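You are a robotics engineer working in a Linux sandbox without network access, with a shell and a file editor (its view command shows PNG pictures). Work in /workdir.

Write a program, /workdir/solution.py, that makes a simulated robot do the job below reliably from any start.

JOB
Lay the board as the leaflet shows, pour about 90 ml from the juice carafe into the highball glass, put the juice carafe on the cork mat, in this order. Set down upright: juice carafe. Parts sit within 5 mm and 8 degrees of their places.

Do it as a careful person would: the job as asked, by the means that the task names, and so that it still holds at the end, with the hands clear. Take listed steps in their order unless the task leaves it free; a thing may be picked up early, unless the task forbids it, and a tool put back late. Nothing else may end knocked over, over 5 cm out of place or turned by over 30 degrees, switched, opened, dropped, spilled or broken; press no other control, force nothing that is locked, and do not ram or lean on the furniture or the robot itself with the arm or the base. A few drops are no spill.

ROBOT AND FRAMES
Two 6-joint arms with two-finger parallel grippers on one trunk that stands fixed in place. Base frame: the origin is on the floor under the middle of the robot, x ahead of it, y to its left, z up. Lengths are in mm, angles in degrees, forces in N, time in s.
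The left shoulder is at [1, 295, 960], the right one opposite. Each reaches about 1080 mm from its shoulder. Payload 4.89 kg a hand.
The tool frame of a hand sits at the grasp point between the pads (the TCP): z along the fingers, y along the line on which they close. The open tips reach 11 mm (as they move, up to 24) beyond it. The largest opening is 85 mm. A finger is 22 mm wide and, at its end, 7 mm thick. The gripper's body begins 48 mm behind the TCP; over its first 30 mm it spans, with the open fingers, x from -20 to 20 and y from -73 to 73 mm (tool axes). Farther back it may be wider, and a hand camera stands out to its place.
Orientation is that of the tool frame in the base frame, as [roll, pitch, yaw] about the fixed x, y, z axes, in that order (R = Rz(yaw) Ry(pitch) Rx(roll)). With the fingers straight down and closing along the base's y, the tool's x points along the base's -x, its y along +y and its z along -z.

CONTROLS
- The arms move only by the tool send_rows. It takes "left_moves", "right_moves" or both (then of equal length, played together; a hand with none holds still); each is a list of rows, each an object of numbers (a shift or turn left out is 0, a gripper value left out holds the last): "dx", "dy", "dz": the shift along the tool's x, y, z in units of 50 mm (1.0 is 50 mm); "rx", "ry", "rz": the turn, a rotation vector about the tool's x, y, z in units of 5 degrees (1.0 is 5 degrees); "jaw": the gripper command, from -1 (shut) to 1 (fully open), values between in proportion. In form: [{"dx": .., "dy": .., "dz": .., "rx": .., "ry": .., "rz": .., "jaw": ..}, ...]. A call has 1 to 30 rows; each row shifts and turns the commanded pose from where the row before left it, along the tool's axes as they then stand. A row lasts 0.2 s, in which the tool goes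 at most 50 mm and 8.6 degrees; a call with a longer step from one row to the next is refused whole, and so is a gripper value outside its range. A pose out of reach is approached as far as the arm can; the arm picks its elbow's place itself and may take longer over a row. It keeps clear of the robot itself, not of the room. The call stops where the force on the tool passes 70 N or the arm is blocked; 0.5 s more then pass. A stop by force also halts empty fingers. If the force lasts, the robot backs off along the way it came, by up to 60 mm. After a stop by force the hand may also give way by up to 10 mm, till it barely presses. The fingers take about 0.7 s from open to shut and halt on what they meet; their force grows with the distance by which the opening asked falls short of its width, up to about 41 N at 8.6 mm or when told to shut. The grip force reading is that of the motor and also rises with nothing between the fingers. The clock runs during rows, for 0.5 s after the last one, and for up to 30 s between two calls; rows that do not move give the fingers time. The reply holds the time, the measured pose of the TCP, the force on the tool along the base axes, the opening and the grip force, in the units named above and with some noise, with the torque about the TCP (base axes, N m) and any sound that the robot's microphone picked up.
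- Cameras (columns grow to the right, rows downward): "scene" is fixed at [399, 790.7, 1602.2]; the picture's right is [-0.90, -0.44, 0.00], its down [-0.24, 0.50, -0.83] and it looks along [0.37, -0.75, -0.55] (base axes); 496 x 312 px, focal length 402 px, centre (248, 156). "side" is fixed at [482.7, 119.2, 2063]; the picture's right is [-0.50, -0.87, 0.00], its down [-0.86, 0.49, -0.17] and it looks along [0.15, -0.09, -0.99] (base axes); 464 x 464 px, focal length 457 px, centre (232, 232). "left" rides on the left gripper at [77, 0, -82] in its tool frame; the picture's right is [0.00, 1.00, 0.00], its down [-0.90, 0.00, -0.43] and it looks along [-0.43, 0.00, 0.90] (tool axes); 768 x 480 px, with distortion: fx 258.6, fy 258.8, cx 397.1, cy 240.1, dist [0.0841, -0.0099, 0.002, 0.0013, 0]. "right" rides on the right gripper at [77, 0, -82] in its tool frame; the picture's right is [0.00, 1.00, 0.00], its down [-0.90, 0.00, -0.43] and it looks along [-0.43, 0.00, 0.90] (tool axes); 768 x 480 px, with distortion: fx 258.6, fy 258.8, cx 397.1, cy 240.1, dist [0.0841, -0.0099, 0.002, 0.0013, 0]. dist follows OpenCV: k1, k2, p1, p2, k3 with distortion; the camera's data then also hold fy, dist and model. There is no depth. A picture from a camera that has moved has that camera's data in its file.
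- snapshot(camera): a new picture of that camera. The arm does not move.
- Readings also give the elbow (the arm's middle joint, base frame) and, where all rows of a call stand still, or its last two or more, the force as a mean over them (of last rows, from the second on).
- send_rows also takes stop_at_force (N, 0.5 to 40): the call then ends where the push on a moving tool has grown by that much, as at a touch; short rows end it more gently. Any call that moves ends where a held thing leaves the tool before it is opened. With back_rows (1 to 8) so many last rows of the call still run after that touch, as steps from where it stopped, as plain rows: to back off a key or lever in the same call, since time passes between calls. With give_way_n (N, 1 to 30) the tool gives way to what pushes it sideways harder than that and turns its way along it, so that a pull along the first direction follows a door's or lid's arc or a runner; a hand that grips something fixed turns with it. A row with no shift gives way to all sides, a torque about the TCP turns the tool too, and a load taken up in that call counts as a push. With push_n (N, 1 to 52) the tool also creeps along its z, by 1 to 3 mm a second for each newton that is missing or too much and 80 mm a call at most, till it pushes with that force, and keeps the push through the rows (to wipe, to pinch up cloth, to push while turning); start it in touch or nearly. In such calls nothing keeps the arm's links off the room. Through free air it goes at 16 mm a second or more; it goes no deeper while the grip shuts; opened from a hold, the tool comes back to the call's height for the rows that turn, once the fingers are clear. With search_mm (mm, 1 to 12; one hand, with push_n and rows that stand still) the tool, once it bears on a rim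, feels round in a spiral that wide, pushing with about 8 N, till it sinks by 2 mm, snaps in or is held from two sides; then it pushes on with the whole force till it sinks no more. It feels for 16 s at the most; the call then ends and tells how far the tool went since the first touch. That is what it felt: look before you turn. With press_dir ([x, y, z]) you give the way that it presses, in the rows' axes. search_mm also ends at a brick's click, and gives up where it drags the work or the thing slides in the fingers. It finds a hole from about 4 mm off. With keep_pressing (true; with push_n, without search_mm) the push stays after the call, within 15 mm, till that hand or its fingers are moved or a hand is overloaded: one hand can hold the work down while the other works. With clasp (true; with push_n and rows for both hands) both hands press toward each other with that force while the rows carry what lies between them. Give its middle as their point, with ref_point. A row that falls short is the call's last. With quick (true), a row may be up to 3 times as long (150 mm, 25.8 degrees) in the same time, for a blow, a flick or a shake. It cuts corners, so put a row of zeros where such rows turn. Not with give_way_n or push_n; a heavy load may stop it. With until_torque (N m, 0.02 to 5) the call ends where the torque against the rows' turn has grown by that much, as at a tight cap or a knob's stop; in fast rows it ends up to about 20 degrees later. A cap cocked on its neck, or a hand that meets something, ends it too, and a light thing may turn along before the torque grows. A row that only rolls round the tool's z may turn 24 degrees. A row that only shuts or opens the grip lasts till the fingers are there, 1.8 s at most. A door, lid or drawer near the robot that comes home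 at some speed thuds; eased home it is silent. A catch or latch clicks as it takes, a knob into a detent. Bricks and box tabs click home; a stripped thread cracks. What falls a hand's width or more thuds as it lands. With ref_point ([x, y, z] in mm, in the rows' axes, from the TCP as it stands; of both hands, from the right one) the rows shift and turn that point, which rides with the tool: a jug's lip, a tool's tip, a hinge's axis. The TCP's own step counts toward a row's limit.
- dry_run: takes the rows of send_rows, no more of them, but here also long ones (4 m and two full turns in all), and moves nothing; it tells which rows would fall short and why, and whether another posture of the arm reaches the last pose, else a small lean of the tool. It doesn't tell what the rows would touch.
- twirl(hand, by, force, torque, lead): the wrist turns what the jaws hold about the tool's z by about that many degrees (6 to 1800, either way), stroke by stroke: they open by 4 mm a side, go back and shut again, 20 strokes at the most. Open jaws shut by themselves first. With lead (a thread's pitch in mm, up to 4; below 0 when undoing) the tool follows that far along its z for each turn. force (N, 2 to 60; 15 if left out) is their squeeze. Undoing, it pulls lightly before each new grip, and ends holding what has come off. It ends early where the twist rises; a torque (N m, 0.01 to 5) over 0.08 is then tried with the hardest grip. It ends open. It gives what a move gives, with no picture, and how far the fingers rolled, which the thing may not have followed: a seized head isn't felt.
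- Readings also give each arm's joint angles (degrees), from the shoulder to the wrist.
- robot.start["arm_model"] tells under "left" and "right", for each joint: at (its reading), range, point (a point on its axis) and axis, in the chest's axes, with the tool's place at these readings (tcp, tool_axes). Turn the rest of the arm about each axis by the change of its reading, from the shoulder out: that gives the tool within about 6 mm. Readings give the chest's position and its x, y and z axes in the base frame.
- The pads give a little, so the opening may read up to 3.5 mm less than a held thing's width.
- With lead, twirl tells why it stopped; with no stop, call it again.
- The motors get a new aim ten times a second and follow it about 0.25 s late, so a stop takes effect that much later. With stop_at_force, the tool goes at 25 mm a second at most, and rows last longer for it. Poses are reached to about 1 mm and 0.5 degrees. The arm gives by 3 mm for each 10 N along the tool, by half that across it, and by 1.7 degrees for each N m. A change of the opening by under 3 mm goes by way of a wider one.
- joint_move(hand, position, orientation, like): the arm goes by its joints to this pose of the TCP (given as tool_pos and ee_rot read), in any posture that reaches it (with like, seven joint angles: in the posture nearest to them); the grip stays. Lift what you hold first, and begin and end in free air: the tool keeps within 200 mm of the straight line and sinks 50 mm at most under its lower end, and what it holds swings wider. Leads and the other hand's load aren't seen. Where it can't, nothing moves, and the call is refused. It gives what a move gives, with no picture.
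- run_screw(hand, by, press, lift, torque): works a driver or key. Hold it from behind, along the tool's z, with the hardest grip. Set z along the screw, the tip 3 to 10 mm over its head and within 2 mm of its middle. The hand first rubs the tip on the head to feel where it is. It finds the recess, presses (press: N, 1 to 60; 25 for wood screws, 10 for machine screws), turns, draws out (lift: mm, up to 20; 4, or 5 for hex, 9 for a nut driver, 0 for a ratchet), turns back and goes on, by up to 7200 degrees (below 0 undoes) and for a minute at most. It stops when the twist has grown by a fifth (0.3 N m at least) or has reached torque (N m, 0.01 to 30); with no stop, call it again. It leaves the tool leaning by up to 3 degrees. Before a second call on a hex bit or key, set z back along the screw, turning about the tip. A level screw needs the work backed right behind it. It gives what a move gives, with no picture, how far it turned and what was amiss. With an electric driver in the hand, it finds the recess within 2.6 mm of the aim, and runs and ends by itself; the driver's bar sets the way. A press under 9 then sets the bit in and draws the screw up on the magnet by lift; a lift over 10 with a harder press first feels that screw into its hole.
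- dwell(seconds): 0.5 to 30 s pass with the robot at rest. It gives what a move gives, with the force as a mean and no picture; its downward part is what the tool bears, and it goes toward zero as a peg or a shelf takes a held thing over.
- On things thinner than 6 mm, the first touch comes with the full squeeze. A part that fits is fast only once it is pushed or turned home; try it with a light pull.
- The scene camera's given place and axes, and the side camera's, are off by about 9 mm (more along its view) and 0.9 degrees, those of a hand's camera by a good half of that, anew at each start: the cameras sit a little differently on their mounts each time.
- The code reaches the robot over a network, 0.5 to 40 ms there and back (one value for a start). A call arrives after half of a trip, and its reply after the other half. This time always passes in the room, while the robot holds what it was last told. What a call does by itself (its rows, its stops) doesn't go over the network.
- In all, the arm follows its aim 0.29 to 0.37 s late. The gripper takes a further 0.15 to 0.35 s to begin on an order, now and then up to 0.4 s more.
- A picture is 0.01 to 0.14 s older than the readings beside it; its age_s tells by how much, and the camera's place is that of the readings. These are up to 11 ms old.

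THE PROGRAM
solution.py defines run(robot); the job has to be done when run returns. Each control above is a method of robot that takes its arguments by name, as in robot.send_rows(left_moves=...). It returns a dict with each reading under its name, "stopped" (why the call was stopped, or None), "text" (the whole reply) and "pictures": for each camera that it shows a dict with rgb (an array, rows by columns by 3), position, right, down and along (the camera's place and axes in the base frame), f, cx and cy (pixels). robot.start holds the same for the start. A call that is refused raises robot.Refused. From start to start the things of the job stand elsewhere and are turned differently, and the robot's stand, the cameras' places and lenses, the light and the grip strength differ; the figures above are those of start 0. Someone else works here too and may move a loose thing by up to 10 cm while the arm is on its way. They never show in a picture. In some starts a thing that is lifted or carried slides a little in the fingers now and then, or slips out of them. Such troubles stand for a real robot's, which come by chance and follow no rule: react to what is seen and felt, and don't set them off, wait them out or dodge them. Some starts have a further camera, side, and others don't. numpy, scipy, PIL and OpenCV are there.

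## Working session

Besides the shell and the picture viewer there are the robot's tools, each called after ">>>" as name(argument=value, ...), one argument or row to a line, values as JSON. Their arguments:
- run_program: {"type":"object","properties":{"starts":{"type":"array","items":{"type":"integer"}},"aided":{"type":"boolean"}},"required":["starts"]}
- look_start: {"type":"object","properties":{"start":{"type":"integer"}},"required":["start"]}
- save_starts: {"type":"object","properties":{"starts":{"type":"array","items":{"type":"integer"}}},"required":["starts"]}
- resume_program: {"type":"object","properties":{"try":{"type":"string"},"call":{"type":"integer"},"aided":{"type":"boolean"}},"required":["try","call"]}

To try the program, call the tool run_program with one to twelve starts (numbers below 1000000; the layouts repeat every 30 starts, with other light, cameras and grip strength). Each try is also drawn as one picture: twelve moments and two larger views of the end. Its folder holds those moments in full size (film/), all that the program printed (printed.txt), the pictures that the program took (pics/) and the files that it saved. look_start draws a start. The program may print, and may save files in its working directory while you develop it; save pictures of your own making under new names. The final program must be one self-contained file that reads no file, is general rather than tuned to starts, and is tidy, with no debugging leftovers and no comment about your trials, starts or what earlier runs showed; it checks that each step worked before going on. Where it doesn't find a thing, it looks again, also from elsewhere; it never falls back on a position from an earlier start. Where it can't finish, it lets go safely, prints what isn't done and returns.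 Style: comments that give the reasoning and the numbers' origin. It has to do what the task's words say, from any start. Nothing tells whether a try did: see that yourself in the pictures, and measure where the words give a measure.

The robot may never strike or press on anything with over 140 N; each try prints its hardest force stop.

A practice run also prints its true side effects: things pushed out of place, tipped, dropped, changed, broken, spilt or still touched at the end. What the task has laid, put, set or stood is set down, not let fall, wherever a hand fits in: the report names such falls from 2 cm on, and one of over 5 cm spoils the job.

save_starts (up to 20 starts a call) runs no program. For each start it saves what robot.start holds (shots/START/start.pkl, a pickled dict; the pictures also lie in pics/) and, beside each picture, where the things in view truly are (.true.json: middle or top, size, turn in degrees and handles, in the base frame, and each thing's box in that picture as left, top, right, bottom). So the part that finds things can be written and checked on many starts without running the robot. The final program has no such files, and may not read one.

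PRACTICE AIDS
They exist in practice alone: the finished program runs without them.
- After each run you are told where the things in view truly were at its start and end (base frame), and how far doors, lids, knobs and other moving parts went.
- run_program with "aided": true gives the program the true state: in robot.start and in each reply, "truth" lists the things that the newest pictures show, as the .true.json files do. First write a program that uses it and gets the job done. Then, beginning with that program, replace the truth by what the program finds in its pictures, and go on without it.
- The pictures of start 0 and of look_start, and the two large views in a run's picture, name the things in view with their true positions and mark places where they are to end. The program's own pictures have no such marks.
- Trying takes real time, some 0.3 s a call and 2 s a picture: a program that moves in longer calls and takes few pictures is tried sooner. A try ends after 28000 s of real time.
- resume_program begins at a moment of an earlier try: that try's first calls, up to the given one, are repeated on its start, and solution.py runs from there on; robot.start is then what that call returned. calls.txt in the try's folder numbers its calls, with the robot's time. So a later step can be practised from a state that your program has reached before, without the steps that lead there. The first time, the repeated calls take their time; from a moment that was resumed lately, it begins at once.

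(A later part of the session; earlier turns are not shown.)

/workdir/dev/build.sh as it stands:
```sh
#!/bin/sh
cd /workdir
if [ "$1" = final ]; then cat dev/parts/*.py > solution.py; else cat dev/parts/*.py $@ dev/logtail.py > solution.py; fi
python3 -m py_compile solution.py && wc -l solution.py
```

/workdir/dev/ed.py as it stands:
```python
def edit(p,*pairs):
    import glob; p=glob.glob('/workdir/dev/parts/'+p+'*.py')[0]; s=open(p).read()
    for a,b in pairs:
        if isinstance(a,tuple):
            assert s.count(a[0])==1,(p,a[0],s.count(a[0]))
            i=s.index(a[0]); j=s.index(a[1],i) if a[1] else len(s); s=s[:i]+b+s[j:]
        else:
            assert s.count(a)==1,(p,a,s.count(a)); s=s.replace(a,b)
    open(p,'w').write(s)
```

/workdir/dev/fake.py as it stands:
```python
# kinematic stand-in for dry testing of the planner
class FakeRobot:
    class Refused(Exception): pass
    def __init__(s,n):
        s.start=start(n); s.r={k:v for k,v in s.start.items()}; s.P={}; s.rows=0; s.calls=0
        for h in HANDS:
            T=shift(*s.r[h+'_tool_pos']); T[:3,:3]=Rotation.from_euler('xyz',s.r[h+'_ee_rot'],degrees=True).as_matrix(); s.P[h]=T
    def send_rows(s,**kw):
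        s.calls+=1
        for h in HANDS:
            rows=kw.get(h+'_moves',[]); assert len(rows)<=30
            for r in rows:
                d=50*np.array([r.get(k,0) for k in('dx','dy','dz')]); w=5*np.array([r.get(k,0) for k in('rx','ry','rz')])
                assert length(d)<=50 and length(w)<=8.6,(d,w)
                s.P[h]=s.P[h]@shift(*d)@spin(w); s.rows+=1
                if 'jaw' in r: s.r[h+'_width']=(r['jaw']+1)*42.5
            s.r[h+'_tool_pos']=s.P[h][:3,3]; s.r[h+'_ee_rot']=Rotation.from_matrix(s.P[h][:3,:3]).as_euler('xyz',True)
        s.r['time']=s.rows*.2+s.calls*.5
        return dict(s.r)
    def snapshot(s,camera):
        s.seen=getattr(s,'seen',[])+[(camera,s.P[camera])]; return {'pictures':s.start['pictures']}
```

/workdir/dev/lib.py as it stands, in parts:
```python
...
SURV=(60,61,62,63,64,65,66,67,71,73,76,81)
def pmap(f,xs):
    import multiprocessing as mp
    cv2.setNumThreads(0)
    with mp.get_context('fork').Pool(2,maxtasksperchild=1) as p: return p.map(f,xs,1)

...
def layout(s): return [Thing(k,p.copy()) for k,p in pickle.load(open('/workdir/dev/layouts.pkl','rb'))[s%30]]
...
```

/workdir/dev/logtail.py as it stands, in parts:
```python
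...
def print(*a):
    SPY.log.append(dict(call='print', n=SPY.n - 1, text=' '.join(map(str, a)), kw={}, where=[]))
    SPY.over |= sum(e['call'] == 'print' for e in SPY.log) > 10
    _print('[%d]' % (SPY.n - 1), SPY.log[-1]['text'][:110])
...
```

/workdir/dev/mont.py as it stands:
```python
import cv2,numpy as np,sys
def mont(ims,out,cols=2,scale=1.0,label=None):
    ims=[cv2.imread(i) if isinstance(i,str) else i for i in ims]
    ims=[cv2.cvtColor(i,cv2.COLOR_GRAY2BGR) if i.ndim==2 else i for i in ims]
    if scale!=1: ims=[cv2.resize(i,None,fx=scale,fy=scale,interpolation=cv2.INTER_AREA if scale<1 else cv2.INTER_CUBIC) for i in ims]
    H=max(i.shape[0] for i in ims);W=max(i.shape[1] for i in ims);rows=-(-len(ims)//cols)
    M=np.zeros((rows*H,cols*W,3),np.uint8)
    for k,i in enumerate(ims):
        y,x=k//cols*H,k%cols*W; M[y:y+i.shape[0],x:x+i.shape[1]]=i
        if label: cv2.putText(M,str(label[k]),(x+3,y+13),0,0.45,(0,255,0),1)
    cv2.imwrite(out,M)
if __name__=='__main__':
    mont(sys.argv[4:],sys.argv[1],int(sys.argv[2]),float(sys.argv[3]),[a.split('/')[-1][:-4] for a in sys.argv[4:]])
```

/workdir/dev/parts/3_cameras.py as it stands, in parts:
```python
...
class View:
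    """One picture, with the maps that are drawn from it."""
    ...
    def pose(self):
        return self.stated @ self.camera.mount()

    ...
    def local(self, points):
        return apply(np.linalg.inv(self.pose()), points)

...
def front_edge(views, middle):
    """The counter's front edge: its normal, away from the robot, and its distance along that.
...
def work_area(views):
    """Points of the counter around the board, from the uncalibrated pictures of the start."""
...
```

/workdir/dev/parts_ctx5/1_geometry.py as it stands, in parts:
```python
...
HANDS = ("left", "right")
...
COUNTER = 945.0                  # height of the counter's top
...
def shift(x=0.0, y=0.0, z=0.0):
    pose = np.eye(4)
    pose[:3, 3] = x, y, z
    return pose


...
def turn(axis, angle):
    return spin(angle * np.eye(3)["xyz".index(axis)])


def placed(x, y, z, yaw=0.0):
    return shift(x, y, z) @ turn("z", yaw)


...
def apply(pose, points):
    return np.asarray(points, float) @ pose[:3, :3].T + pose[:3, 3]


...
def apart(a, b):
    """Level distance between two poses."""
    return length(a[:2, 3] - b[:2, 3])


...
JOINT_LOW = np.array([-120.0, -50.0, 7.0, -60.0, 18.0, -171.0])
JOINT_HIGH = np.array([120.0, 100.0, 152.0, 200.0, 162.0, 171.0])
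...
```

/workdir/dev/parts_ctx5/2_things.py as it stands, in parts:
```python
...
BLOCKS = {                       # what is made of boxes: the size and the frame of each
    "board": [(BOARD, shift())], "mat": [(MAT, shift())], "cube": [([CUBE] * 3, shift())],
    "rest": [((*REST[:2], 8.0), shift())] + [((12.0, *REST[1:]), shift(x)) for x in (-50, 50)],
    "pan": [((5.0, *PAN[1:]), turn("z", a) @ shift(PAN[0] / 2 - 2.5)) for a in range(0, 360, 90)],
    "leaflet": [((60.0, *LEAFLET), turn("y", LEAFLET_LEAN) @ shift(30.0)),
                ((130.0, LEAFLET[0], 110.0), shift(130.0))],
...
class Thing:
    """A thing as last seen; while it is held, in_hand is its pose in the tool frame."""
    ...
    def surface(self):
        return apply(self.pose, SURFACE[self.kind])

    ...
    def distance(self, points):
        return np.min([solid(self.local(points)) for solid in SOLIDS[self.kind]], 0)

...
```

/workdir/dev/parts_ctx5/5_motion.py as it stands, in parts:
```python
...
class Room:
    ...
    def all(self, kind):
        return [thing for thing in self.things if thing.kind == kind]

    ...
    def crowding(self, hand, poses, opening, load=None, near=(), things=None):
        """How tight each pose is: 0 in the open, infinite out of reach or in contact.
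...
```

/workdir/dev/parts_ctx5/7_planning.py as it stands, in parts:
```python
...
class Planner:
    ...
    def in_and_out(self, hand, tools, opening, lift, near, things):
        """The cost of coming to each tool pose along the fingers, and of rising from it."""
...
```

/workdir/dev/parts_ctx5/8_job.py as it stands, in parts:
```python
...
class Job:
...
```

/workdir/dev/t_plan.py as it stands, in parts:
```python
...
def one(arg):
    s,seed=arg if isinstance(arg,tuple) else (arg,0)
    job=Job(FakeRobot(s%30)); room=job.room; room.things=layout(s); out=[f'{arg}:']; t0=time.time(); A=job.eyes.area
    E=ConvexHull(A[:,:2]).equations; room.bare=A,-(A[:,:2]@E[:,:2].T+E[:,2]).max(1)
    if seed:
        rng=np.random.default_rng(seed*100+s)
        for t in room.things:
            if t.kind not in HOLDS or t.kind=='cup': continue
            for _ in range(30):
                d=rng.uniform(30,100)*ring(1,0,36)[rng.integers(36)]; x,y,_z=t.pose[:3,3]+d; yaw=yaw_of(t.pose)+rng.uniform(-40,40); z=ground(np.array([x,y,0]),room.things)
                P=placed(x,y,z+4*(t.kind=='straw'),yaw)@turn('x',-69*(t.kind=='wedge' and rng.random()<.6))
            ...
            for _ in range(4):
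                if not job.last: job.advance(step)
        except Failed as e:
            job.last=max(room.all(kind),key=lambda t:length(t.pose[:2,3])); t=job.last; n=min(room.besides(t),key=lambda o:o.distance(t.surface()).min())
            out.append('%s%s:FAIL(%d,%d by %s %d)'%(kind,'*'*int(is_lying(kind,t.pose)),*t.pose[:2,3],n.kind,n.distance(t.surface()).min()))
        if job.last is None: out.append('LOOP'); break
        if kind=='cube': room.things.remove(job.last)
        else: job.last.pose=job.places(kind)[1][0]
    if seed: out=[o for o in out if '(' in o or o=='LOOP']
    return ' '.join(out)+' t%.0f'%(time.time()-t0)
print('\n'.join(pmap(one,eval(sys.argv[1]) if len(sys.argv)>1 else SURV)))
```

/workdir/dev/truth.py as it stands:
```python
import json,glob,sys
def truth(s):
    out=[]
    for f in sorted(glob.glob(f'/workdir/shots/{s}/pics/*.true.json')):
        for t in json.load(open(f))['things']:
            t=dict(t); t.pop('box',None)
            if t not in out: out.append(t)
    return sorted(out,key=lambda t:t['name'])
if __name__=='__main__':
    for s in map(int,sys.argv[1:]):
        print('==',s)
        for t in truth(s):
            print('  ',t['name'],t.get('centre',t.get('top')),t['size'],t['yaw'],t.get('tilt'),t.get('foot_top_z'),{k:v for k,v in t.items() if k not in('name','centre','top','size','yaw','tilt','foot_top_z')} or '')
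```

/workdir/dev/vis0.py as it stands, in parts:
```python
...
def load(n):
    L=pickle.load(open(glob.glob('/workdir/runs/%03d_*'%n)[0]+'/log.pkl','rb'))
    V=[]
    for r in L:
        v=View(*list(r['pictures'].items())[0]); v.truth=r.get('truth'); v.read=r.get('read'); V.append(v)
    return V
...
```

```bash
cd /workdir && python3 - <<'E'
import sys; sys.path.insert(0,'dev')
from ed import edit
edit('1',('''REACH = 1040.0 ''','''SHOULDER_CORNER = (215.0, 72.0)  # of its housing: from the first joint's axis, and inward of the arm
REACH = 1040.0 '''))
edit('5',('''        self.bare = None        # points of the counter, and the room on bare marble round each
''','''        self.bare = None        # points of the counter, and the room on bare marble round each
        self.joint_low = {hand: JOINT_LOW.copy() for hand in HANDS}

    def mind_edge(self, normal, distance):
        """The shoulders hang lower than the counter, so they may not swing within 8 mm of its edge."""
        radius, inward = SHOULDER_CORNER
        for hand, base in self.arms.base.items():
            gap = distance - base @ normal - 8.0
            if 0 < gap < radius:
                outward = np.arctan2(np.sign(base[1]) * normal[1], normal[0]) - np.arccos(gap / radius)
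                self.joint_low[hand][0] = -np.degrees(outward) - inward
'''),
('slack = np.minimum(joints - JOINT_LOW, JOINT_HIGH - joints)','slack = np.minimum(joints - self.joint_low[hand], JOINT_HIGH - joints)'),
('product((None, 0, 40, 90, 150), (0, 110), (0, -70, 70, -150, 150), (0, 1)),','product((None, 0, 40, 85, 120, 160), (0, 50, 110), (0, -70, 70, -150, 150), (0, 1)),'),
('base[1] * 1.2, COUNTER + 330','base[1] * 1.1, COUNTER + 330'))
edit('6',('''        area = work_area([View(self.cameras[name], pictures[name]) for name in pictures])
''','''        views = [View(self.cameras[name], pictures[name]) for name in pictures]
        area = work_area(views)
        room.mind_edge(*front_edge(views, area.mean(0)))
'''))
edit('7',('''    else:
        frames = [(shift(z=hold.height), 0)]
''','''    elif kind == "cube":        # off its middle if it stands against something
        frames = [(shift(x, 0, hold.height), abs(x) / 12) for x in (0, -6, 6)]
    elif kind == "wedge":       # higher up if the fingertips must keep over the board
        frames = [(shift(z=hold.height + z), z / 4) for z in (0, 4)]
    else:
        frames = [(shift(z=hold.height), 0)]
'''),
('''        return self.in_and_out(hand, tools, hold.before, hold.lift, [there, *under], [there, *others])
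''','''        costs = self.in_and_out(hand, tools, hold.before, hold.lift, [there, *under], [there, *others])
        # Nothing else may be between the fingers when they shut.
        shut = self.room.crowding(hand, tools, hold.width, None, under, others)
        return np.where(shut < np.inf, costs, np.inf)
'''))
E
cat >> dev/lib.py <<'E'

def synthetic(seed):
    """a layout mixed from the known ones; returns things and the start whose robot stand it uses"""
    rng=np.random.default_rng(seed); A=pickle.load(open('/workdir/dev/layouts.pkl','rb'))
    def frame(s): m=[p for k,p in A[s] if k=='mat'][0]; return placed(*m[:2,3],0,45*(s==16))
    s0=int(rng.integers(30)); F=frame(s0)
    def dense(t):
        if t.kind in BLOCKS: return np.vstack([apply(t.pose@f,np.array(list(product(np.linspace(-.5,.5,2+int(sz[0]//8)),np.linspace(-.5,.5,2+int(sz[1]//8)),(0,.3,1))))*sz) for sz,f in BLOCKS[t.kind][:1 if t.kind=='leaflet' else 9]])
        return t.surface()
    while True:
        T=[Thing(k,p.copy()) for k,p in A[s0] if k in('mat','tumbler')]
        for grp in (('leaflet',),('board',),('straw','rest'),('cup','wedge'),('pan',),('carafe',),('glass',),('ramekin',))+(('cube',),)*4:
            for _ in range(60):
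                s=int(rng.integers(30)); N=[Thing(k,F@np.linalg.inv(frame(s))@p) for k,p in A[s] if k in grp]
                if grp==('cube',): N=[N[rng.integers(4)]]
                c=N[0].pose[:3,3]*[1,1,0]; k=grp[0]
                J=shift(*c+np.r_[rng.uniform(-1,1,2)*(8 if k=='leaflet' else 22),0])@turn('z',rng.uniform(-1,1)*{'leaflet':2,'board':18,'straw':12}.get(k,180)+180*(k=='board' and rng.random()<.3))@shift(*-c)
                for t in N: t.pose=J@t.pose
                if k=='cube':
                    pan=[t for t in T if t.kind=='pan'][0]; N[0].pose[2,3]=945+4*(np.abs(pan.local(N[0].pose[:3,3])[:2]).max()<75)
                if all(o.distance(dense(t)).min()>1.5 and t.distance(dense(o)).min()>1.5 and (apart(o.pose,t.pose)>28 or o.kind=='pan' and k=='cube') and not (o.kind in('pan','tumbler') and k!='cube' and apart(o.pose,t.pose)<72) for t in N for o in T): T+=N; break
            else: break
        else: return T,s0
E
python3 - <<'E'
s=open('/workdir/dev/t_plan.py').read()
s=s.replace("    job=Job(FakeRobot(s%30)); room=job.room; room.things=layout(s);","    things,s0=synthetic(s) if s>=1000 else (layout(s),s%30)\n    job=Job(FakeRobot(s0)); room=job.room; room.things=things;")
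s=s.replace("    if seed: out=[o for o in out if '(' in o or o=='LOOP']\n","    if seed or s>=1000 or 'BRIEF' in os.environ: out=out[:1]+[o for o in out[1:] if '(' in o or o=='LOOP' or (':' in o and float(o.split(':')[1][1:])>2.5)]\n")
s=s.replace("print('\\n'.join(pmap(one,eval(sys.argv[1]) if len(sys.argv)>1 else SURV)))","R=pmap(one,eval(sys.argv[1]) if len(sys.argv)>1 else SURV)\nprint('\\n'.join(r for r in R if ('FAIL' in r or 'LOOP' in r if 'FAILS' in os.environ else len(r.split())>2)),'\\nof',len(R),'failed',sum('FAIL' in r or 'LOOP' in r for r in R))")
open('/workdir/dev/t_plan.py','w').write(s)
E
time python3 dev/t_plan.py '[24,25,26,16]'; time python3 dev/t_plan.py 'list(range(1000,1030))'
```

```text
24: gla:L0.0 cub:L0.0 cub:L0.6 cub:L0.0 cub:L2.3 wed*:L0.2 ram:L0.0 str:R0.7 car:R0.3 tilt29 az-40 t48
25: gla:R0.0 cub:R0.1 cub:R0.0 cub:L0.0 cub:L0.1 wed:L1.3 ram:R0.0 str:R0.7 car:R0.2 tilt0 az180>(560,-140) car:R0.2 tilt29 az-20 t25
26: gla:L0.0 cub:L0.3 cub:L0.0 cub:L0.0 cub:L0.0 cup:L2.4>(912,293) wed:L2.4 ram:L0.0 str:L1.1 car:L0.2 tilt29 az0 t24
16: gla:L0.0 cub:L0.0 cub:L0.1 cub:L0.7 cub:L0.1 wed:L0.4 ram:L0.0 str:L1.9 car:L0.1 tilt0 az0 t15 
of 4 failed 0
1001: wedge*:FAIL(871,51 by cup 16) t21
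1002: cup:L0.1>(804,119) t23
1007: tilt29 az180>(520,-60) t32
1008: str:R3.9 t111
1012: cup:R0.0>(769,0) t30
1015: cub:L3.0 wed*:L0.1>(680,60) t84
1019: wed:L0.6>(560,-140) t23
1022: tilt29 az-40>(480,100) t28
1028: tilt29 az20>(520,-60) t28 
of 30 failed 1
real	1m4.919s
user	1m49.625s
sys	0m0.391s

real	7m5.617s
user	11m42.383s
sys	0m3.379s
```

```bash
cd /workdir && python3 - <<'E'
import sys; sys.path.insert(0,'dev')
from ed import edit
edit('8',('< opening < hold.width + 3.5','< opening < hold.width + 2.1'),('(58.5, 69.5, 74.5, 79.5)','(58.2, 69.2, 74.2, 79.2)'))
E
dev/build.sh; cp -r dev/parts /tmp/parts_snap; (FAILS=1 nice python3 dev/t_plan.py 'list(range(1030,1150))' > /tmp/plan1.txt 2>&1 &)
```

```text
2121 solution.py
```

>>> run_program(
  starts=[114,115,116,136,120,123,124,126,127,133,139,143],
  aided=true,
)

```text
start 114: the program ran to its end; ended at 681 s after 335 calls; force stops 0; side effects: none; picture: runs/018_start114/film.png
truly, at the start (base frame, mm): serving board middle [703.0, 94.0, 956.0], turned -96.0 degrees; highball glass middle [472.0, -249.0, 1017.0], turned 6.0 degrees; large ice cube middle [773.0, 347.0, 963.0], turned -154.0 degrees; large ice cube middle [529.0, 291.0, 959.0], turned 92.0 degrees; large ice cube middle [713.0, 372.0, 959.0], turned -163.0 degrees; large ice cube middle [819.0, 245.0, 959.0], turned -69.0 degrees; notched orange wedge middle [851.0, 161.0, 951.0], turned -52.0 degrees; almond ramekin middle [636.0, -136.0, 962.0], turned -66.0 degrees; copper straw middle [839.0, -94.0, 965.0], turned -81.0 degrees; juice carafe middle [583.0, -285.0, 1018.0], turned -176.0 degrees; cork mat top [720.0, -260.0, 950.0], turned -90.0 degrees; rocks glass middle [510.0, 110.0, 1002.0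], turned -79.0 degrees
truly, at the end (base frame, mm): serving board middle [703.0, 94.0, 956.0], turned -96.0 degrees; highball glass middle [724.0, 142.0, 1032.0], turned -14.0 degrees; large ice cube middle [730.0, 147.0, 1042.0], turned 114.0 degrees; large ice cube middle [719.0, 141.0, 986.0], turned 57.0 degrees; large ice cube middle [722.0, 136.0, 1014.0], turned 162.0 degrees; large ice cube middle [723.0, 146.0, 1070.0], turned -90.0 degrees; notched orange wedge middle [728.0, 170.0, 1103.0], turned -98.0 degrees; almond ramekin middle [713.0, 31.0, 977.0], turned -88.0 degrees; copper straw middle [657.0, 98.0, 964.0], turned -96.0 degrees; juice carafe middle [720.0, -261.0, 1023.0], turned -103.0 degrees; cork mat top [720.0, -260.0, 950.0], turned -90.0 degrees
[129] Once more: the glass did not show where it had been.
[210] Once more: the wedge ended -6 mm over its place.
[313] Poured 90 ml.
[335] All steps are done.
real 1431 cpu 122 sim 681 calls 336

start 115: the program ran to its end; ended at 611 s after 315 calls; force stops 0; side effects: none; picture: runs/018_start115/film.png
truly, at the start (base frame, mm): serving board middle [752.0, -79.0, 956.0], turned -86.0 degrees; highball glass middle [520.0, -283.0, 1017.0], turned 123.0 degrees; large ice cube middle [697.0, 217.0, 963.0], turned -79.0 degrees; large ice cube middle [734.0, 87.0, 959.0], turned -49.0 degrees; large ice cube middle [631.0, -1.0, 959.0], turned 28.0 degrees; large ice cube middle [881.0, 227.0, 959.0], turned 77.0 degrees; notched orange wedge middle [881.0, 140.0, 983.0], turned -120.0 degrees; almond ramekin middle [610.0, -264.0, 962.0], turned -9.0 degrees; copper straw middle [886.0, -187.0, 965.0], turned -106.0 degrees; juice carafe middle [777.0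, -261.0, 1018.0], turned -85.0 degrees; cork mat top [720.0, -360.0, 950.0], turned -90.0 degrees; rocks glass middle [510.0, 10.0, 1002.0], turned -79.0 degrees
truly, at the end (base frame, mm): serving board middle [752.0, -79.0, 956.0], turned -86.0 degrees; highball glass middle [764.0, -27.0, 1032.0], turned 142.0 degrees; large ice cube middle [761.0, -30.0, 1014.0], turned -116.0 degrees; large ice cube middle [767.0, -27.0, 1042.0], turned -56.0 degrees; large ice cube middle [765.0, -27.0, 986.0], turned -10.0 degrees; large ice cube middle [765.0, -29.0, 1070.0], turned 34.0 degrees; notched orange wedge middle [762.0, 0.0, 1103.0], turned 95.0 degrees; almond ramekin middle [772.0, -139.0, 977.0], turned -5.0 degrees; copper straw middle [705.0, -81.0, 964.0], turned -86.0 degrees; juice carafe middle [719.0, -359.0, 1023.0], turned -140.0 degrees; cork mat top [720.0, -360.0, 950.0], turned -90.0 degrees
[162] The wedge does not show well in the fingers.
[166] The wedge does not show well in the fingers.
[171] The wedge does not show well in the fingers.
[252] Once more: the carafe did not show where it had been.
[284] Poured 88 ml.
[304] Once more: the carafe did not show where it had been.
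[315] All steps are done.
real 1404 cpu 127 sim 611 calls 316

start 116: the program ran to its end; ended at 603 s after 291 calls; force stops 0; side effects: none; picture: runs/018_start116/film.png
truly, at the start (base frame, mm): serving board middle [773.0, 125.0, 956.0], turned -91.0 degrees; highball glass middle [597.0, -180.0, 1017.0], turned 115.0 degrees; large ice cube middle [749.0, 293.0, 959.0], turned 90.0 degrees; large ice cube middle [687.0, 303.0, 959.0], turned -157.0 degrees; large ice cube middle [595.0, 214.0, 959.0], turned -180.0 degrees; large ice cube middle [917.0, 380.0, 959.0], turned 110.0 degrees; notched orange wedge middle [844.0, 264.0, 960.0], turned 150.0 degrees; almond ramekin middle [481.0, 45.0, 962.0], turned 0.0 degrees; copper straw middle [907.0, 86.0, 965.0], turned -89.0 degrees; juice carafe middle [567.0, 106.0, 1018.0], turned 92.0 degrees; cork mat top [720.0, -160.0, 950.0], turned -90.0 degrees; rocks glass middle [510.0, 210.0, 1002.0], turned -79.0 degrees
truly, at the end (base frame, mm): serving board middle [773.0, 125.0, 956.0], turned -91.0 degrees; highball glass middle [790.0, 176.0, 1032.0], turned 158.0 degrees; large ice cube middle [790.0, 177.0, 1042.0], turned 103.0 degrees; large ice cube middle [793.0, 174.0, 1014.0], turned -152.0 degrees; large ice cube middle [786.0, 180.0, 986.0], turned -90.0 degrees; large ice cube middle [792.0, 176.0, 1070.0], turned 104.0 degrees; notched orange wedge middle [790.0, 203.0, 1103.0], turned 89.0 degrees; almond ramekin middle [787.0, 63.0, 977.0], turned -31.0 degrees; copper straw middle [727.0, 126.0, 964.0], turned 89.0 degrees; juice carafe middle [718.0, -161.0, 1023.0], turned 107.0 degrees; cork mat top [720.0, -160.0, 950.0], turned -90.0 degrees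; rocks glass middle [510.0, 210.0, 1002.0], turned -79.0 degrees
[270] Poured 89 ml.
[291] All steps are done.
real 1376 cpu 134 sim 603 calls 292

start 136: the program ran to its end; ended at 624 s after 302 calls; force stops 0; side effects: none; picture: runs/018_start136/film.png
truly, at the start (base frame, mm): serving board middle [610.0, 519.0, 956.0], turned -49.0 degrees; highball glass middle [514.0, 271.0, 1017.0], turned 141.0 degrees; large ice cube middle [436.0, 353.0, 959.0], turned -107.0 degrees; large ice cube middle [581.0, 778.0, 959.0], turned -87.0 degrees; large ice cube middle [400.0, 584.0, 959.0], turned 78.0 degrees; large ice cube middle [240.0, 678.0, 959.0], turned -3.0 degrees; notched orange wedge middle [516.0, 724.0, 983.0], turned -23.0 degrees; almond ramekin middle [659.0, 222.0, 962.0], turned -86.0 degrees; copper straw middle [718.0, 624.0, 965.0], turned -53.0 degrees; juice carafe middle [521.0, 396.0, 1018.0], turned 175.0 degrees; cork mat top [764.0, 325.0, 950.0], turned -45.0 degrees; rocks glass middle [354.0, 438.0, 1002.0], turned -34.0 degrees
truly, at the end (base frame, mm): serving board middle [610.0, 519.0, 956.0], turned -49.0 degrees; highball glass middle [587.0, 569.0, 1032.0], turned 139.0 degrees; large ice cube middle [582.0, 572.0, 990.0], turned -120.0 degrees; large ice cube middle [593.0, 565.0, 1073.0], turned -120.0 degrees; large ice cube middle [582.0, 567.0, 1018.0], turned 46.0 degrees; large ice cube middle [590.0, 569.0, 1045.0], turned -59.0 degrees; notched orange wedge middle [569.0, 589.0, 1103.0], turned -49.0 degrees; almond ramekin middle [664.0, 483.0, 977.0], turned -89.0 degrees; copper straw middle [576.0, 489.0, 964.0], turned -49.0 degrees; juice carafe middle [763.0, 326.0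, 1023.0], turned 136.0 degrees; cork mat top [764.0, 325.0, 950.0], turned -45.0 degrees; rocks glass middle [354.0, 438.0, 1002.0], turned -34.0 degrees; garnish cup middle [493.0, 734.0, 965.0], turned -23.0 degrees
[78] Once more: the glass did not show where it had been.
[229] Once more: the straw did not show where it had been.
[281] Poured 94 ml.
[302] All steps are done.
real 1402 cpu 139 sim 624 calls 303

start 120: the program ran to its end; ended at 576 s after 294 calls; force stops 0; side effects: none; picture: runs/018_start120/film.png
truly, at the start (base frame, mm): serving board middle [723.0, -27.0, 956.0], turned 149.0 degrees; highball glass middle [522.0, -51.0, 1017.0], turned 94.0 degrees; large ice cube middle [687.0, 156.0, 959.0], turned -164.0 degrees; large ice cube middle [1006.0, 347.0, 959.0], turned 108.0 degrees; large ice cube middle [643.0, 320.0, 959.0], turned 91.0 degrees; large ice cube middle [761.0, 176.0, 959.0], turned 111.0 degrees; notched orange wedge middle [848.0, 139.0, 983.0], turned -93.0 degrees; almond ramekin middle [540.0, -216.0, 962.0], turned -157.0 degrees; copper straw middle [908.0, -49.0, 965.0], turned -89.0 degrees; juice carafe middle [840.0, -203.0, 1018.0], turned 65.0 degrees; cork mat top [720.0, -260.0, 950.0], turned -90.0 degrees; rocks glass middle [510.0, 110.0, 1002.0], turned -79.0 degrees
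truly, at the end (base frame, mm): serving board middle [723.0, -27.0, 956.0], turned 149.0 degrees; highball glass middle [758.0, -66.0, 1032.0], turned 63.0 degrees; large ice cube middle [760.0, -68.0, 986.0], turned 165.0 degrees; large ice cube middle [760.0, -67.0, 1070.0], turned 89.0 degrees; large ice cube middle [761.0, -65.0, 1014.0], turned 61.0 degrees; large ice cube middle [759.0, -65.0, 1042.0], turned 75.0 degrees; notched orange wedge middle [781.0, -81.0, 1103.0], turned -30.0 degrees; almond ramekin middle [661.0, -8.0, 977.0], turned -158.0 degrees; copper straw middle [745.0, 13.0, 964.0], turned -30.0 degrees; juice carafe middle [720.0, -260.0, 1023.0], turned 0.0 degrees; cork mat top [720.0, -260.0, 950.0], turned -90.0 degrees
[132] Once more: the cube did not show where it had been.
[273] Poured 90 ml.
[294] All steps are done.
real 1387 cpu 139 sim 576 calls 295

start 123: the program ran to its end; ended at 615 s after 305 calls; force stops 0; side effects: none; picture: runs/018_start123/film.png
truly, at the start (base frame, mm): serving board middle [714.0, 6.0, 956.0], turned -179.0 degrees; highball glass middle [555.0, -392.0, 1017.0], turned 35.0 degrees; large ice cube middle [967.0, 211.0, 959.0], turned 144.0 degrees; large ice cube middle [748.0, 241.0, 959.0], turned 55.0 degrees; large ice cube middle [740.0, 164.0, 959.0], turned 100.0 degrees; large ice cube middle [655.0, 401.0, 959.0], turned 64.0 degrees; notched orange wedge middle [832.0, 139.0, 983.0], turned -104.0 degrees; almond ramekin middle [888.0, -229.0, 962.0], turned 123.0 degrees; copper straw middle [890.0, 10.0, 965.0], turned -81.0 degrees; juice carafe middle [607.0, -177.0, 1018.0], turned 150.0 degrees; cork mat top [720.0, -260.0, 950.0], turned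 -90.0 degrees; rocks glass middle [510.0, 110.0, 1002.0], turned -79.0 degrees
truly, at the end (base frame, mm): serving board middle [714.0, 6.0, 956.0], turned -179.0 degrees; highball glass middle [765.0, -11.0, 1032.0], turned 21.0 degrees; large ice cube middle [766.0, -11.0, 1070.0], turned 105.0 degrees; large ice cube middle [766.0, -12.0, 1042.0], turned 31.0 degrees; large ice cube middle [766.0, -9.0, 986.0], turned 75.0 degrees; large ice cube middle [761.0, -11.0, 1014.0], turned 28.0 degrees; notched orange wedge middle [793.0, -10.0, 1103.0], turned -180.0 degrees; almond ramekin middle [652.0, -12.0, 977.0], turned 123.0 degrees; copper straw middle [712.0, 51.0, 964.0], turned 1.0 degrees; juice carafe middle [721.0, -259.0, 1023.0], turned 75.0 degrees; cork mat top [720.0, -260.0, 950.0], turned -90.0 degrees
[81] Once more: the cube did not show where it had been.
[233] Once more: the straw did not show where it had been.
[283] Poured 89 ml.
[305] All steps are done.
real 1353 cpu 122 sim 615 calls 306

start 124: the program ran to its end; ended at 605 s after 303 calls; force stops 0; side effects: none; picture: runs/018_start124/film.png
truly, at the start (base frame, mm): serving board middle [727.0, 25.0, 956.0], turned -168.0 degrees; highball glass middle [475.0, -174.0, 1017.0], turned 15.0 degrees; large ice cube middle [707.0, 177.0, 959.0], turned -125.0 degrees; large ice cube middle [849.0, 248.0, 959.0], turned 92.0 degrees; large ice cube middle [719.0, 236.0, 959.0], turned -23.0 degrees; large ice cube middle [608.0, 313.0, 959.0], turned -47.0 degrees; notched orange wedge middle [833.0, 159.0, 951.0], turned -111.0 degrees; almond ramekin middle [634.0, -154.0, 962.0], turned -177.0 degrees; copper straw middle [890.0, 30.0,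 965.0], turned -90.0 degrees; juice carafe middle [757.0, -122.0, 1018.0], turned 71.0 degrees; cork mat top [720.0, -260.0, 950.0], turned -90.0 degrees; rocks glass middle [510.0, 110.0, 1002.0], turned -79.0 degrees
truly, at the end (base frame, mm): serving board middle [727.0, 25.0, 956.0], turned -168.0 degrees; highball glass middle [781.0, 20.0, 1032.0], turned 25.0 degrees; large ice cube middle [778.0, 18.0, 1014.0], turned -149.0 degrees; large ice cube middle [785.0, 16.0, 1070.0], turned 118.0 degrees; large ice cube middle [784.0, 19.0, 1042.0], turned -63.0 degrees; large ice cube middle [787.0, 22.0, 986.0], turned -61.0 degrees; notched orange wedge middle [807.0, 26.0, 1103.0], turned 14.0 degrees; almond ramekin middle [670.0, -3.0, 977.0], turned 165.0 degrees; copper straw middle [715.0, 70.0, 964.0], turned 12.0 degrees; juice carafe middle [720.0, -258.0, 1023.0], turned 77.0 degrees; cork mat top [720.0, -260.0, 950.0], turned -90.0 degrees
[77] Once more: the glass did not show where it had been.
[189] The wedge does not show well in the fingers.
[193] The wedge does not show well in the fingers.
[198] The wedge does not show well in the fingers.
[282] Poured 92 ml.
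[303] All steps are done.
real 1268 cpu 110 sim 605 calls 304

start 126: the program ran to its end; ended at 664 s after 327 calls; force stops 0; side effects: none; picture: runs/018_start126/film.png
truly, at the start (base frame, mm): serving board middle [735.0, -77.0, 956.0], turned -79.0 degrees; highball glass middle [477.0, -128.0, 1017.0], turned -147.0 degrees; large ice cube middle [559.0, 273.0, 959.0], turned -145.0 degrees; large ice cube middle [674.0, 145.0, 959.0], turned -3.0 degrees; large ice cube middle [593.0, 210.0, 959.0], turned 128.0 degrees; large ice cube middle [984.0, 274.0, 959.0], turned -133.0 degrees; notched orange wedge middle [894.0, 179.0, 951.0], turned 93.0 degrees; almond ramekin middle [571.0, -259.0, 962.0], turned -180.0 degrees; copper straw middle [861.0, -93.0, 965.0], turned -93.0 degrees; juice carafe middle [582.0, -105.0, 1018.0], turned -63.0 degrees; cork mat top [720.0, -310.0, 950.0], turned -90.0 degrees; rocks glass middle [510.0, 60.0, 1002.0], turned -79.0 degrees
truly, at the end (base frame, mm): serving board middle [735.0, -77.0, 956.0], turned -79.0 degrees; highball glass middle [742.0, -23.0, 1032.0], turned 163.0 degrees; large ice cube middle [742.0, -22.0, 986.0], turned -139.0 degrees; large ice cube middle [742.0, -21.0, 1042.0], turned -19.0 degrees; large ice cube middle [742.0, -22.0, 1014.0], turned 131.0 degrees; large ice cube middle [740.0, -21.0, 1070.0], turned 176.0 degrees; notched orange wedge middle [736.0, 4.0, 1103.0], turned -82.0 degrees; almond ramekin middle [762.0, -135.0, 977.0], turned 160.0 degrees; copper straw middle [690.0, -86.0, 964.0], turned -80.0 degrees; juice carafe middle [722.0, -312.0, 1023.0], turned -101.0 degrees; cork mat top [720.0, -310.0, 950.0], turned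 -90.0 degrees
[209] Once more: the glass did not show where it had been.
[306] Poured 91 ml.
[327] All steps are done.
real 1397 cpu 128 sim 664 calls 328

start 127: the program ran to its end; ended at 604 s after 309 calls; force stops 0; side effects: none; picture: runs/018_start127/film.png
truly, at the start (base frame, mm): serving board middle [772.0, -196.0, 956.0], turned -90.0 degrees; highball glass middle [508.0, -516.0, 1017.0], turned -80.0 degrees; large ice cube middle [626.0, 42.0, 959.0], turned -49.0 degrees; large ice cube middle [735.0, 72.0, 959.0], turned -158.0 degrees; large ice cube middle [841.0, 94.0, 959.0], turned -75.0 degrees; large ice cube middle [498.0, -219.0, 959.0], turned 157.0 degrees; notched orange wedge middle [818.0, 3.0, 983.0], turned -60.0 degrees; almond ramekin middle [873.0, -417.0, 962.0], turned 6.0 degrees; copper straw middle [882.0, -117.0, 965.0], turned -98.0 degrees; juice carafe middle [574.0, -306.0, 1018.0], turned 151.0 degrees; cork mat top [720.0, -410.0, 950.0], turned -90.0 degrees; rocks glass middle [510.0, -40.0, 1002.0], turned -79.0 degrees
truly, at the end (base frame, mm): serving board middle [772.0, -196.0, 956.0], turned -90.0 degrees; highball glass middle [790.0, -148.0, 1032.0], turned -155.0 degrees; large ice cube middle [792.0, -145.0, 1014.0], turned -31.0 degrees; large ice cube middle [793.0, -148.0, 1042.0], turned 166.0 degrees; large ice cube middle [793.0, -147.0, 1070.0], turned -46.0 degrees; large ice cube middle [788.0, -147.0, 986.0], turned -165.0 degrees; notched orange wedge middle [790.0, -120.0, 1103.0], turned -90.0 degrees; almond ramekin middle [788.0, -259.0, 977.0], turned -10.0 degrees; copper straw middle [726.0, -196.0, 964.0], turned -90.0 degrees; juice carafe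 middle [720.0, -410.0, 1023.0], turned 154.0 degrees; cork mat top [720.0, -410.0, 950.0], turned -90.0 degrees
[240] Once more: the straw did not show where it had been.
[288] Poured 91 ml.
[309] All steps are done.
real 1345 cpu 127 sim 604 calls 310

start 133: the program ran to its end; ended at 648 s after 328 calls; force stops 0; side effects: none; picture: runs/018_start133/film.png
truly, at the start (base frame, mm): serving board middle [723.0, 106.0, 956.0], turned -177.0 degrees; highball glass middle [607.0, -81.0, 1017.0], turned -56.0 degrees; large ice cube middle [673.0, 272.0, 959.0], turned 29.0 degrees; large ice cube middle [914.0, 476.0, 963.0], turned -25.0 degrees; large ice cube middle [611.0, 215.0, 959.0], turned 62.0 degrees; large ice cube middle [654.0, 488.0, 959.0], turned 0.0 degrees; notched orange wedge middle [815.0, 224.0, 960.0], turned 49.0 degrees; almond ramekin middle [469.0, -111.0, 962.0], turned -3.0 degrees; copper straw middle [903.0, 182.0, 965.0], turned -82.0 degrees; juice carafe middle [887.0, -117.0, 1018.0], turned -119.0 degrees; cork mat top [720.0, -160.0, 950.0], turned -90.0 degrees; rocks glass middle [510.0, 210.0, 1002.0], turned -79.0 degrees
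truly, at the end (base frame, mm): serving board middle [723.0, 106.0, 956.0], turned -177.0 degrees; highball glass middle [774.0, 92.0, 1032.0], turned -97.0 degrees; large ice cube middle [774.0, 97.0, 1014.0], turned 33.0 degrees; large ice cube middle [782.0, 92.0, 1070.0], turned -83.0 degrees; large ice cube middle [777.0, 86.0, 986.0], turned 107.0 degrees; large ice cube middle [778.0, 97.0, 1042.0], turned 16.0 degrees; notched orange wedge middle [801.0, 93.0, 1103.0], turned -176.0 degrees; almond ramekin middle [661.0, 85.0, 977.0], turned -44.0 degrees; copper straw middle [720.0, 151.0, 964.0], turned 3.0 degrees; juice carafe middle [721.0, -162.0, 1023.0], turned 166.0 degrees; cork mat top [720.0, -160.0, 950.0], turned -90.0 degrees; rocks glass middle [510.0, 210.0, 1002.0], turned -79.0 degrees
[143] Once more: the cube did not show where it had been.
[237] Once more: the straw did not show where it had been.
[296] Poured 88 ml.
[316] Once more: the carafe did not show where it had been.
[328] All steps are done.
real 1396 cpu 132 sim 648 calls 329

start 139: the program ran to its end; ended at 591 s after 287 calls; force stops 0; side effects: none; picture: runs/018_start139/film.png
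truly, at the start (base frame, mm): serving board middle [732.0, 58.0, 956.0], turned -93.0 degrees; highball glass middle [615.0, -257.0, 1017.0], turned -79.0 degrees; large ice cube middle [721.0, 262.0, 959.0], turned -94.0 degrees; large ice cube middle [861.0, 310.0, 963.0], turned 179.0 degrees; large ice cube middle [704.0, 385.0, 959.0], turned 107.0 degrees; large ice cube middle [650.0, 233.0, 959.0], turned 47.0 degrees; notched orange wedge middle [893.0, 172.0, 951.0], turned 48.0 degrees; almond ramekin middle [530.0, -111.0, 962.0], turned -63.0 degrees; copper straw middle [880.0, 35.0, 965.0], turned -92.0 degrees; juice carafe middle [822.0, -121.0, 1018.0], turned -151.0 degrees; cork mat top [720.0, -260.0, 950.0], turned -90.0 degrees; rocks glass middle [510.0, 110.0, 1002.0], turned -79.0 degrees
truly, at the end (base frame, mm): serving board middle [732.0, 58.0, 956.0], turned -93.0 degrees; highball glass middle [750.0, 108.0, 1032.0], turned -23.0 degrees; large ice cube middle [752.0, 107.0, 1014.0], turned -77.0 degrees; large ice cube middle [746.0, 106.0, 1070.0], turned 177.0 degrees; large ice cube middle [754.0, 105.0, 1042.0], turned 101.0 degrees; large ice cube middle [744.0, 104.0, 986.0], turned 43.0 degrees; notched orange wedge middle [752.0, 135.0, 1103.0], turned 86.0 degrees; almond ramekin middle [744.0, -4.0, 977.0], turned -96.0 degrees; copper straw middle [687.0, 60.0, 964.0], turned 87.0 degrees; juice carafe middle [721.0, -261.0, 1023.0], turned -105.0 degrees; cork mat top [720.0, -260.0, 950.0], turned -90.0 degrees
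[265] Poured 89 ml.
[287] All steps are done.
real 1348 cpu 119 sim 590 calls 288

start 143: the program ran to its end; ended at 660 s after 309 calls; force stops 0; side effects: none; picture: runs/018_start143/film.png
truly, at the start (base frame, mm): serving board middle [730.0, 4.0, 956.0], turned 66.0 degrees; highball glass middle [511.0, -278.0, 1017.0], turned -169.0 degrees; large ice cube middle [908.0, 360.0, 959.0], turned 32.0 degrees; large ice cube middle [666.0, 196.0, 959.0], turned -159.0 degrees; large ice cube middle [884.0, 231.0, 959.0], turned 140.0 degrees; large ice cube middle [594.0, 223.0, 959.0], turned 34.0 degrees; notched orange wedge middle [719.0, 219.0, 951.0], turned 78.0 degrees; almond ramekin middle [511.0, -189.0, 962.0], turned 161.0 degrees; copper straw middle [905.0, -59.0, 965.0], turned -88.0 degrees; juice carafe middle [892.0, -264.0, 1018.0], turned 90.0 degrees; cork mat top [720.0, -260.0, 950.0], turned -90.0 degrees; rocks glass middle [510.0, 110.0, 1002.0], turned -79.0 degrees
truly, at the end (base frame, mm): serving board middle [730.0, 4.0, 956.0], turned 66.0 degrees; highball glass middle [695.0, -35.0, 1032.0], turned 152.0 degrees; large ice cube middle [695.0, -37.0, 1070.0], turned 6.0 degrees; large ice cube middle [693.0, -35.0, 1014.0], turned -175.0 degrees; large ice cube middle [696.0, -38.0, 1042.0], turned 97.0 degrees; large ice cube middle [691.0, -35.0, 986.0], turned -10.0 degrees; notched orange wedge middle [684.0, -60.0, 1103.0], turned -115.0 degrees; almond ramekin middle [740.0, 67.0, 977.0], turned 137.0 degrees; copper straw middle [771.0, -17.0, 964.0], turned 66.0 degrees; juice carafe middle [720.0, -261.0, 1023.0], turned 13.0 degrees; cork mat top [720.0, -260.0, 950.0],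 turned -90.0 degrees
[288] Poured 90 ml.
[309] All steps are done.
real 1378 cpu 133 sim 660 calls 310
```

```bash
cd /workdir; cat /tmp/plan1.txt; cat dev/trace.py; python3 dev/trace.py 114 185 232 wedge
```

```text
exec(open('/workdir/dev/lib.py').read())
s=int(sys.argv[1]); a,b=int(sys.argv[2]),int(sys.argv[3]); kinds=sys.argv[4].split(',') if len(sys.argv)>4 else []
L=readlog(rundir(s,int(os.environ['RUN']) if 'RUN' in os.environ else None)); h='left'
for e in L:
    if e['call']=='print':
        if a<=e['n']<=b: print('   >>',e['text'])
        continue
    for H in HANDS:
        if H+'_moves' in e['kw'] or e['kw'].get('camera')==H: h=H
    if not a<=e['n']<=b: continue
    o='%d %s '%(e['n'],'/'.join(w for w in e['where'] if w not in('<module>','run','work','send','follow','step','_run_code','_run_module_code','run_path','_run_module_as_main','call'))[-34:])
    if e['call']=='snapshot':
        o+='SNAP'
        for t in true_things(e.get('truth',[])):
            if t.kind in kinds and (t.kind!='cube' or apart(t.pose,P)<120): o+=' %s%s y%.0f'%(t.kind,t.pose[:3,3].round(1),yaw_of(t.pose))
    elif h+'_tool_pos' in e:
        P=tool_of(e,h); ly=lean_and_yaw(P)
        o+='%s%s t%.0f %s l%.0f y%.0f w%.1f g%.0f F%s'%(h[0].upper(),e['kw'].get(h+'_moves',''),e['time'],P[:3,3].round(1),length(ly[0]),ly[1],e[h+'_width'],e[h+'_gripper_force'],np.round(e[h+'_ft_force'],1))
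        if e.get('stopped'): o+=' STOP '+e['stopped'][:70]
        if e.get('heard'): o+=' HEARD %s'%e['heard']
    print(' '.join(o.split()))
185 advance/hand_over/move R6 t388 [ 600.7 -84.4 1190.9] l41 y8 w37.9 g0 F[-0.5 0.3 -1.1]
186 advance/hand_over/take/feel R10 t391 [ 585.3 -72. 1168.7] l41 y7 w37.9 g0 F[ 0.7 0.2 -0.6]
187 advance/hand_over/take/jaws R1 t393 [ 585.3 -72. 1168.9] l41 y7 w21.7 g25 F[ 0. 0.7 -0.3]
188 advance/hand_over/take/rest R1 t394 [ 585.3 -72.1 1168.9] l41 y7 w21.7 g25 F[0.3 0.3 0.2]
189 advance/hand_over/jaws L1 t395 [ 579. -38.7 1145.9] l40 y-90 w76.0 g0 F[-0.6 0. 0.5]
190 advance/hand_over/move L7 t397 [ 579.8 -6.3 1184.4] l40 y-90 w76.0 g0 F[-0.5 -0.8 1. ]
191 advance/hand_over/move R7 t399 [ 610.8 -93.1 1206.3] l41 y7 w21.7 g25 F[-0.3 -0.4 -0.6]
192 advance/hand_over/park/go/move L16 t403 [ 359.7 462.8 1272.9] l0 y-0 w76.0 g0 F[-0.8 0.2 -0.2]
193 advance/put/carry_over/go/move R19 t408 [ 726.5 163.7 1173. ] l30 y-96 w21.7 g25 F[ 0.2 0.6 -0.9]
194 ut/carry_over/check_load/snap/rest R1 t409 [ 726.4 163.6 1173.2] l30 y-96 w21.7 g24 F[-0.7 -0.7 1.1]
195 nce/put/carry_over/check_load/snap SNAP wedge[ 727. 170. 1126.5] y-96
196 advance/put/lower/move R1 t410 [ 726.4 164. 1170.1] l30 y-96 w21.7 g24 F[-0.1 -0.3 -0.2]
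197 advance/put/lower/feel R24 t416 [ 726.4 165. 1134.4] l30 y-96 w21.7 g24 F[-0.1 -0.4 0.2]
198 nce/put/lower/check_load/snap/rest R1 t417 [ 726.3 165. 1134.4] l30 y-96 w21.7 g24 F[ 0.9 -1.4 1.4]
199 advance/put/lower/check_load/snap SNAP wedge[ 727. 171. 1087.5] y-96
200 advance/put/lower/move R5 t419 [ 726.7 165. 1169. ] l30 y-96 w21.7 g24 F[ 0.5 -0.4 0.4]
201 advance/put/lower/move R2 t420 [ 726.8 163.9 1180.1] l30 y-96 w21.7 g24 F[ 0.8 0.1 -0.9]
202 lower/set_aside/carry_over/go/move R20 t425 [ 837.7 55.2 1037.7] l30 y-120 w21.7 g24 F[-0.6 0.3 -0.7]
203 de/carry_over/check_load/snap/rest R1 t426 [ 837.8 55.1 1037.6] l30 y-120 w21.7 g24 F[ 0.1 -0.5 0.6]
204 t_aside/carry_over/check_load/snap SNAP wedge[841. 61. 991.5] y-120
205 advance/put/lower/set_aside/move R4 t428 [ 837.8 55.1 1017.7] l30 y-120 w21.7 g24 F[-0.4 0.3 -0.6]
206 advance/put/lower/set_aside/feel R19 t432 [837.1 54.5 991.4] l30 y-120 w21.7 g24 F[0.6 0.3 0.6] STOP stopped in row 19 (right hand): the force on the tool changed by as mu
207 ce/put/lower/set_aside/let_go/jaws R1 t434 [837.1 54.5 991.4] l30 y-120 w31.8 g0 F[-0.2 -0.5 -0.4]
208 ce/put/lower/set_aside/let_go/move R8 t436 [ 820.1 23.5 1052.1] l30 y-120 w31.8 g0 F[-0.4 0.1 -0.2]
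209 ance/put/lower/set_aside/snap/rest R1 t437 [ 820. 23.7 1052. ] l30 y-120 w31.8 g0 F[0.5 0.8 0.2]
210 advance/put/lower/set_aside/snap SNAP wedge[841. 60. 944.5] y-120
   >> Once more: the wedge ended -6 mm over its place.
211 rest L4 t441 [ 359.8 462.8 1272.9] l0 y-0 w76.0 g0 F[ 0.6 0.2 -0.1]
212 advance/fetch/pick/jaws R1 t442 [ 820. 23.7 1052. ] l30 y-120 w37.8 g0 F[-0.2 -0.6 -0.2]
213 advance/fetch/pick/go/move R3 t444 [ 819.9 23.8 1052. ] l30 y-120 w37.8 g0 F[-0.4 0.4 0.1]
214 advance/fetch/pick/snap/rest R1 t445 [ 819.9 23.7 1052. ] l30 y-120 w37.8 g0 F[ 0. -0.5 0.6]
215 advance/fetch/pick/snap SNAP wedge[841. 60. 944.5] y-120
216 advance/fetch/pick/move R2 t448 [ 823. 29.2 1043.8] l30 y-120 w37.8 g0 F[ 0.4 -0.1 0.1]
217 advance/fetch/pick/take/feel R20 t453 [837.6 55.1 991.9] l30 y-120 w37.8 g0 F[ 0.4 -0.1 0. ]
218 advance/fetch/pick/take/jaws R1 t455 [837.6 55. 991.9] l30 y-120 w21.6 g24 F[-0.5 0.9 0.8]
219 advance/fetch/pick/take/rest R1 t456 [837.6 55. 991.9] l30 y-120 w21.6 g24 F[ 0.5 -0.3 0.9]
220 advance/fetch/pick/move R8 t458 [ 837.7 55. 1031.4] l30 y-120 w21.6 g24 F[ 0.2 -0.9 -0.4]
221 advance/put/carry_over/go/move R17 t462 [ 725.3 164.2 1174.3] l30 y-96 w21.6 g23 F[-0.2 -0.3 -0.6]
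222 ut/carry_over/check_load/snap/rest R1 t463 [ 725.2 164.1 1174.4] l30 y-96 w21.6 g24 F[ 0. 1. -0.2]
223 nce/put/carry_over/check_load/snap SNAP wedge[ 727. 170. 1128.5] y-96
224 advance/put/lower/move R5 t466 [ 729.2 164.2 1167.5] l31 y-98 w21.6 g24 F[ 0.6 0.2 -0.5]
225 advance/put/lower/feel R24 t471 [ 730. 165. 1134.1] l31 y-98 w21.6 g23 F[-0.4 -1.7 0.7] STOP stopped in row 24 (right hand): the force on the tool changed by as mu
226 nce/put/lower/check_load/snap/rest R1 t472 [ 729.9 165.1 1134.1] l31 y-98 w21.6 g23 F[-0.6 -0.5 -0.4]
227 advance/put/lower/check_load/snap SNAP wedge[ 729. 171. 1088.5] y-96
228 advance/put/let_go/jaws R1 t474 [ 730. 165.1 1134.1] l31 y-98 w32.4 g0 F[0.3 0.3 0.2]
229 advance/put/let_go/move R8 t476 [ 733.2 130.4 1194.1] l31 y-98 w32.4 g0 F[ 0.4 -1.3 0.2]
230 advance/put/snap/rest R1 t477 [ 733.2 130.4 1194.1] l31 y-98 w32.4 g0 F[ 0.3 -0.2 -0.1]
231 advance/put/snap SNAP wedge[ 728. 170. 1087.5] y-98
232 advance/fetch/pick/jaws R1 t481 [ 733.2 130.4 1194.1] l31 y-98 w70.4 g0 F[-0.3 -0.1 -0.2]
```

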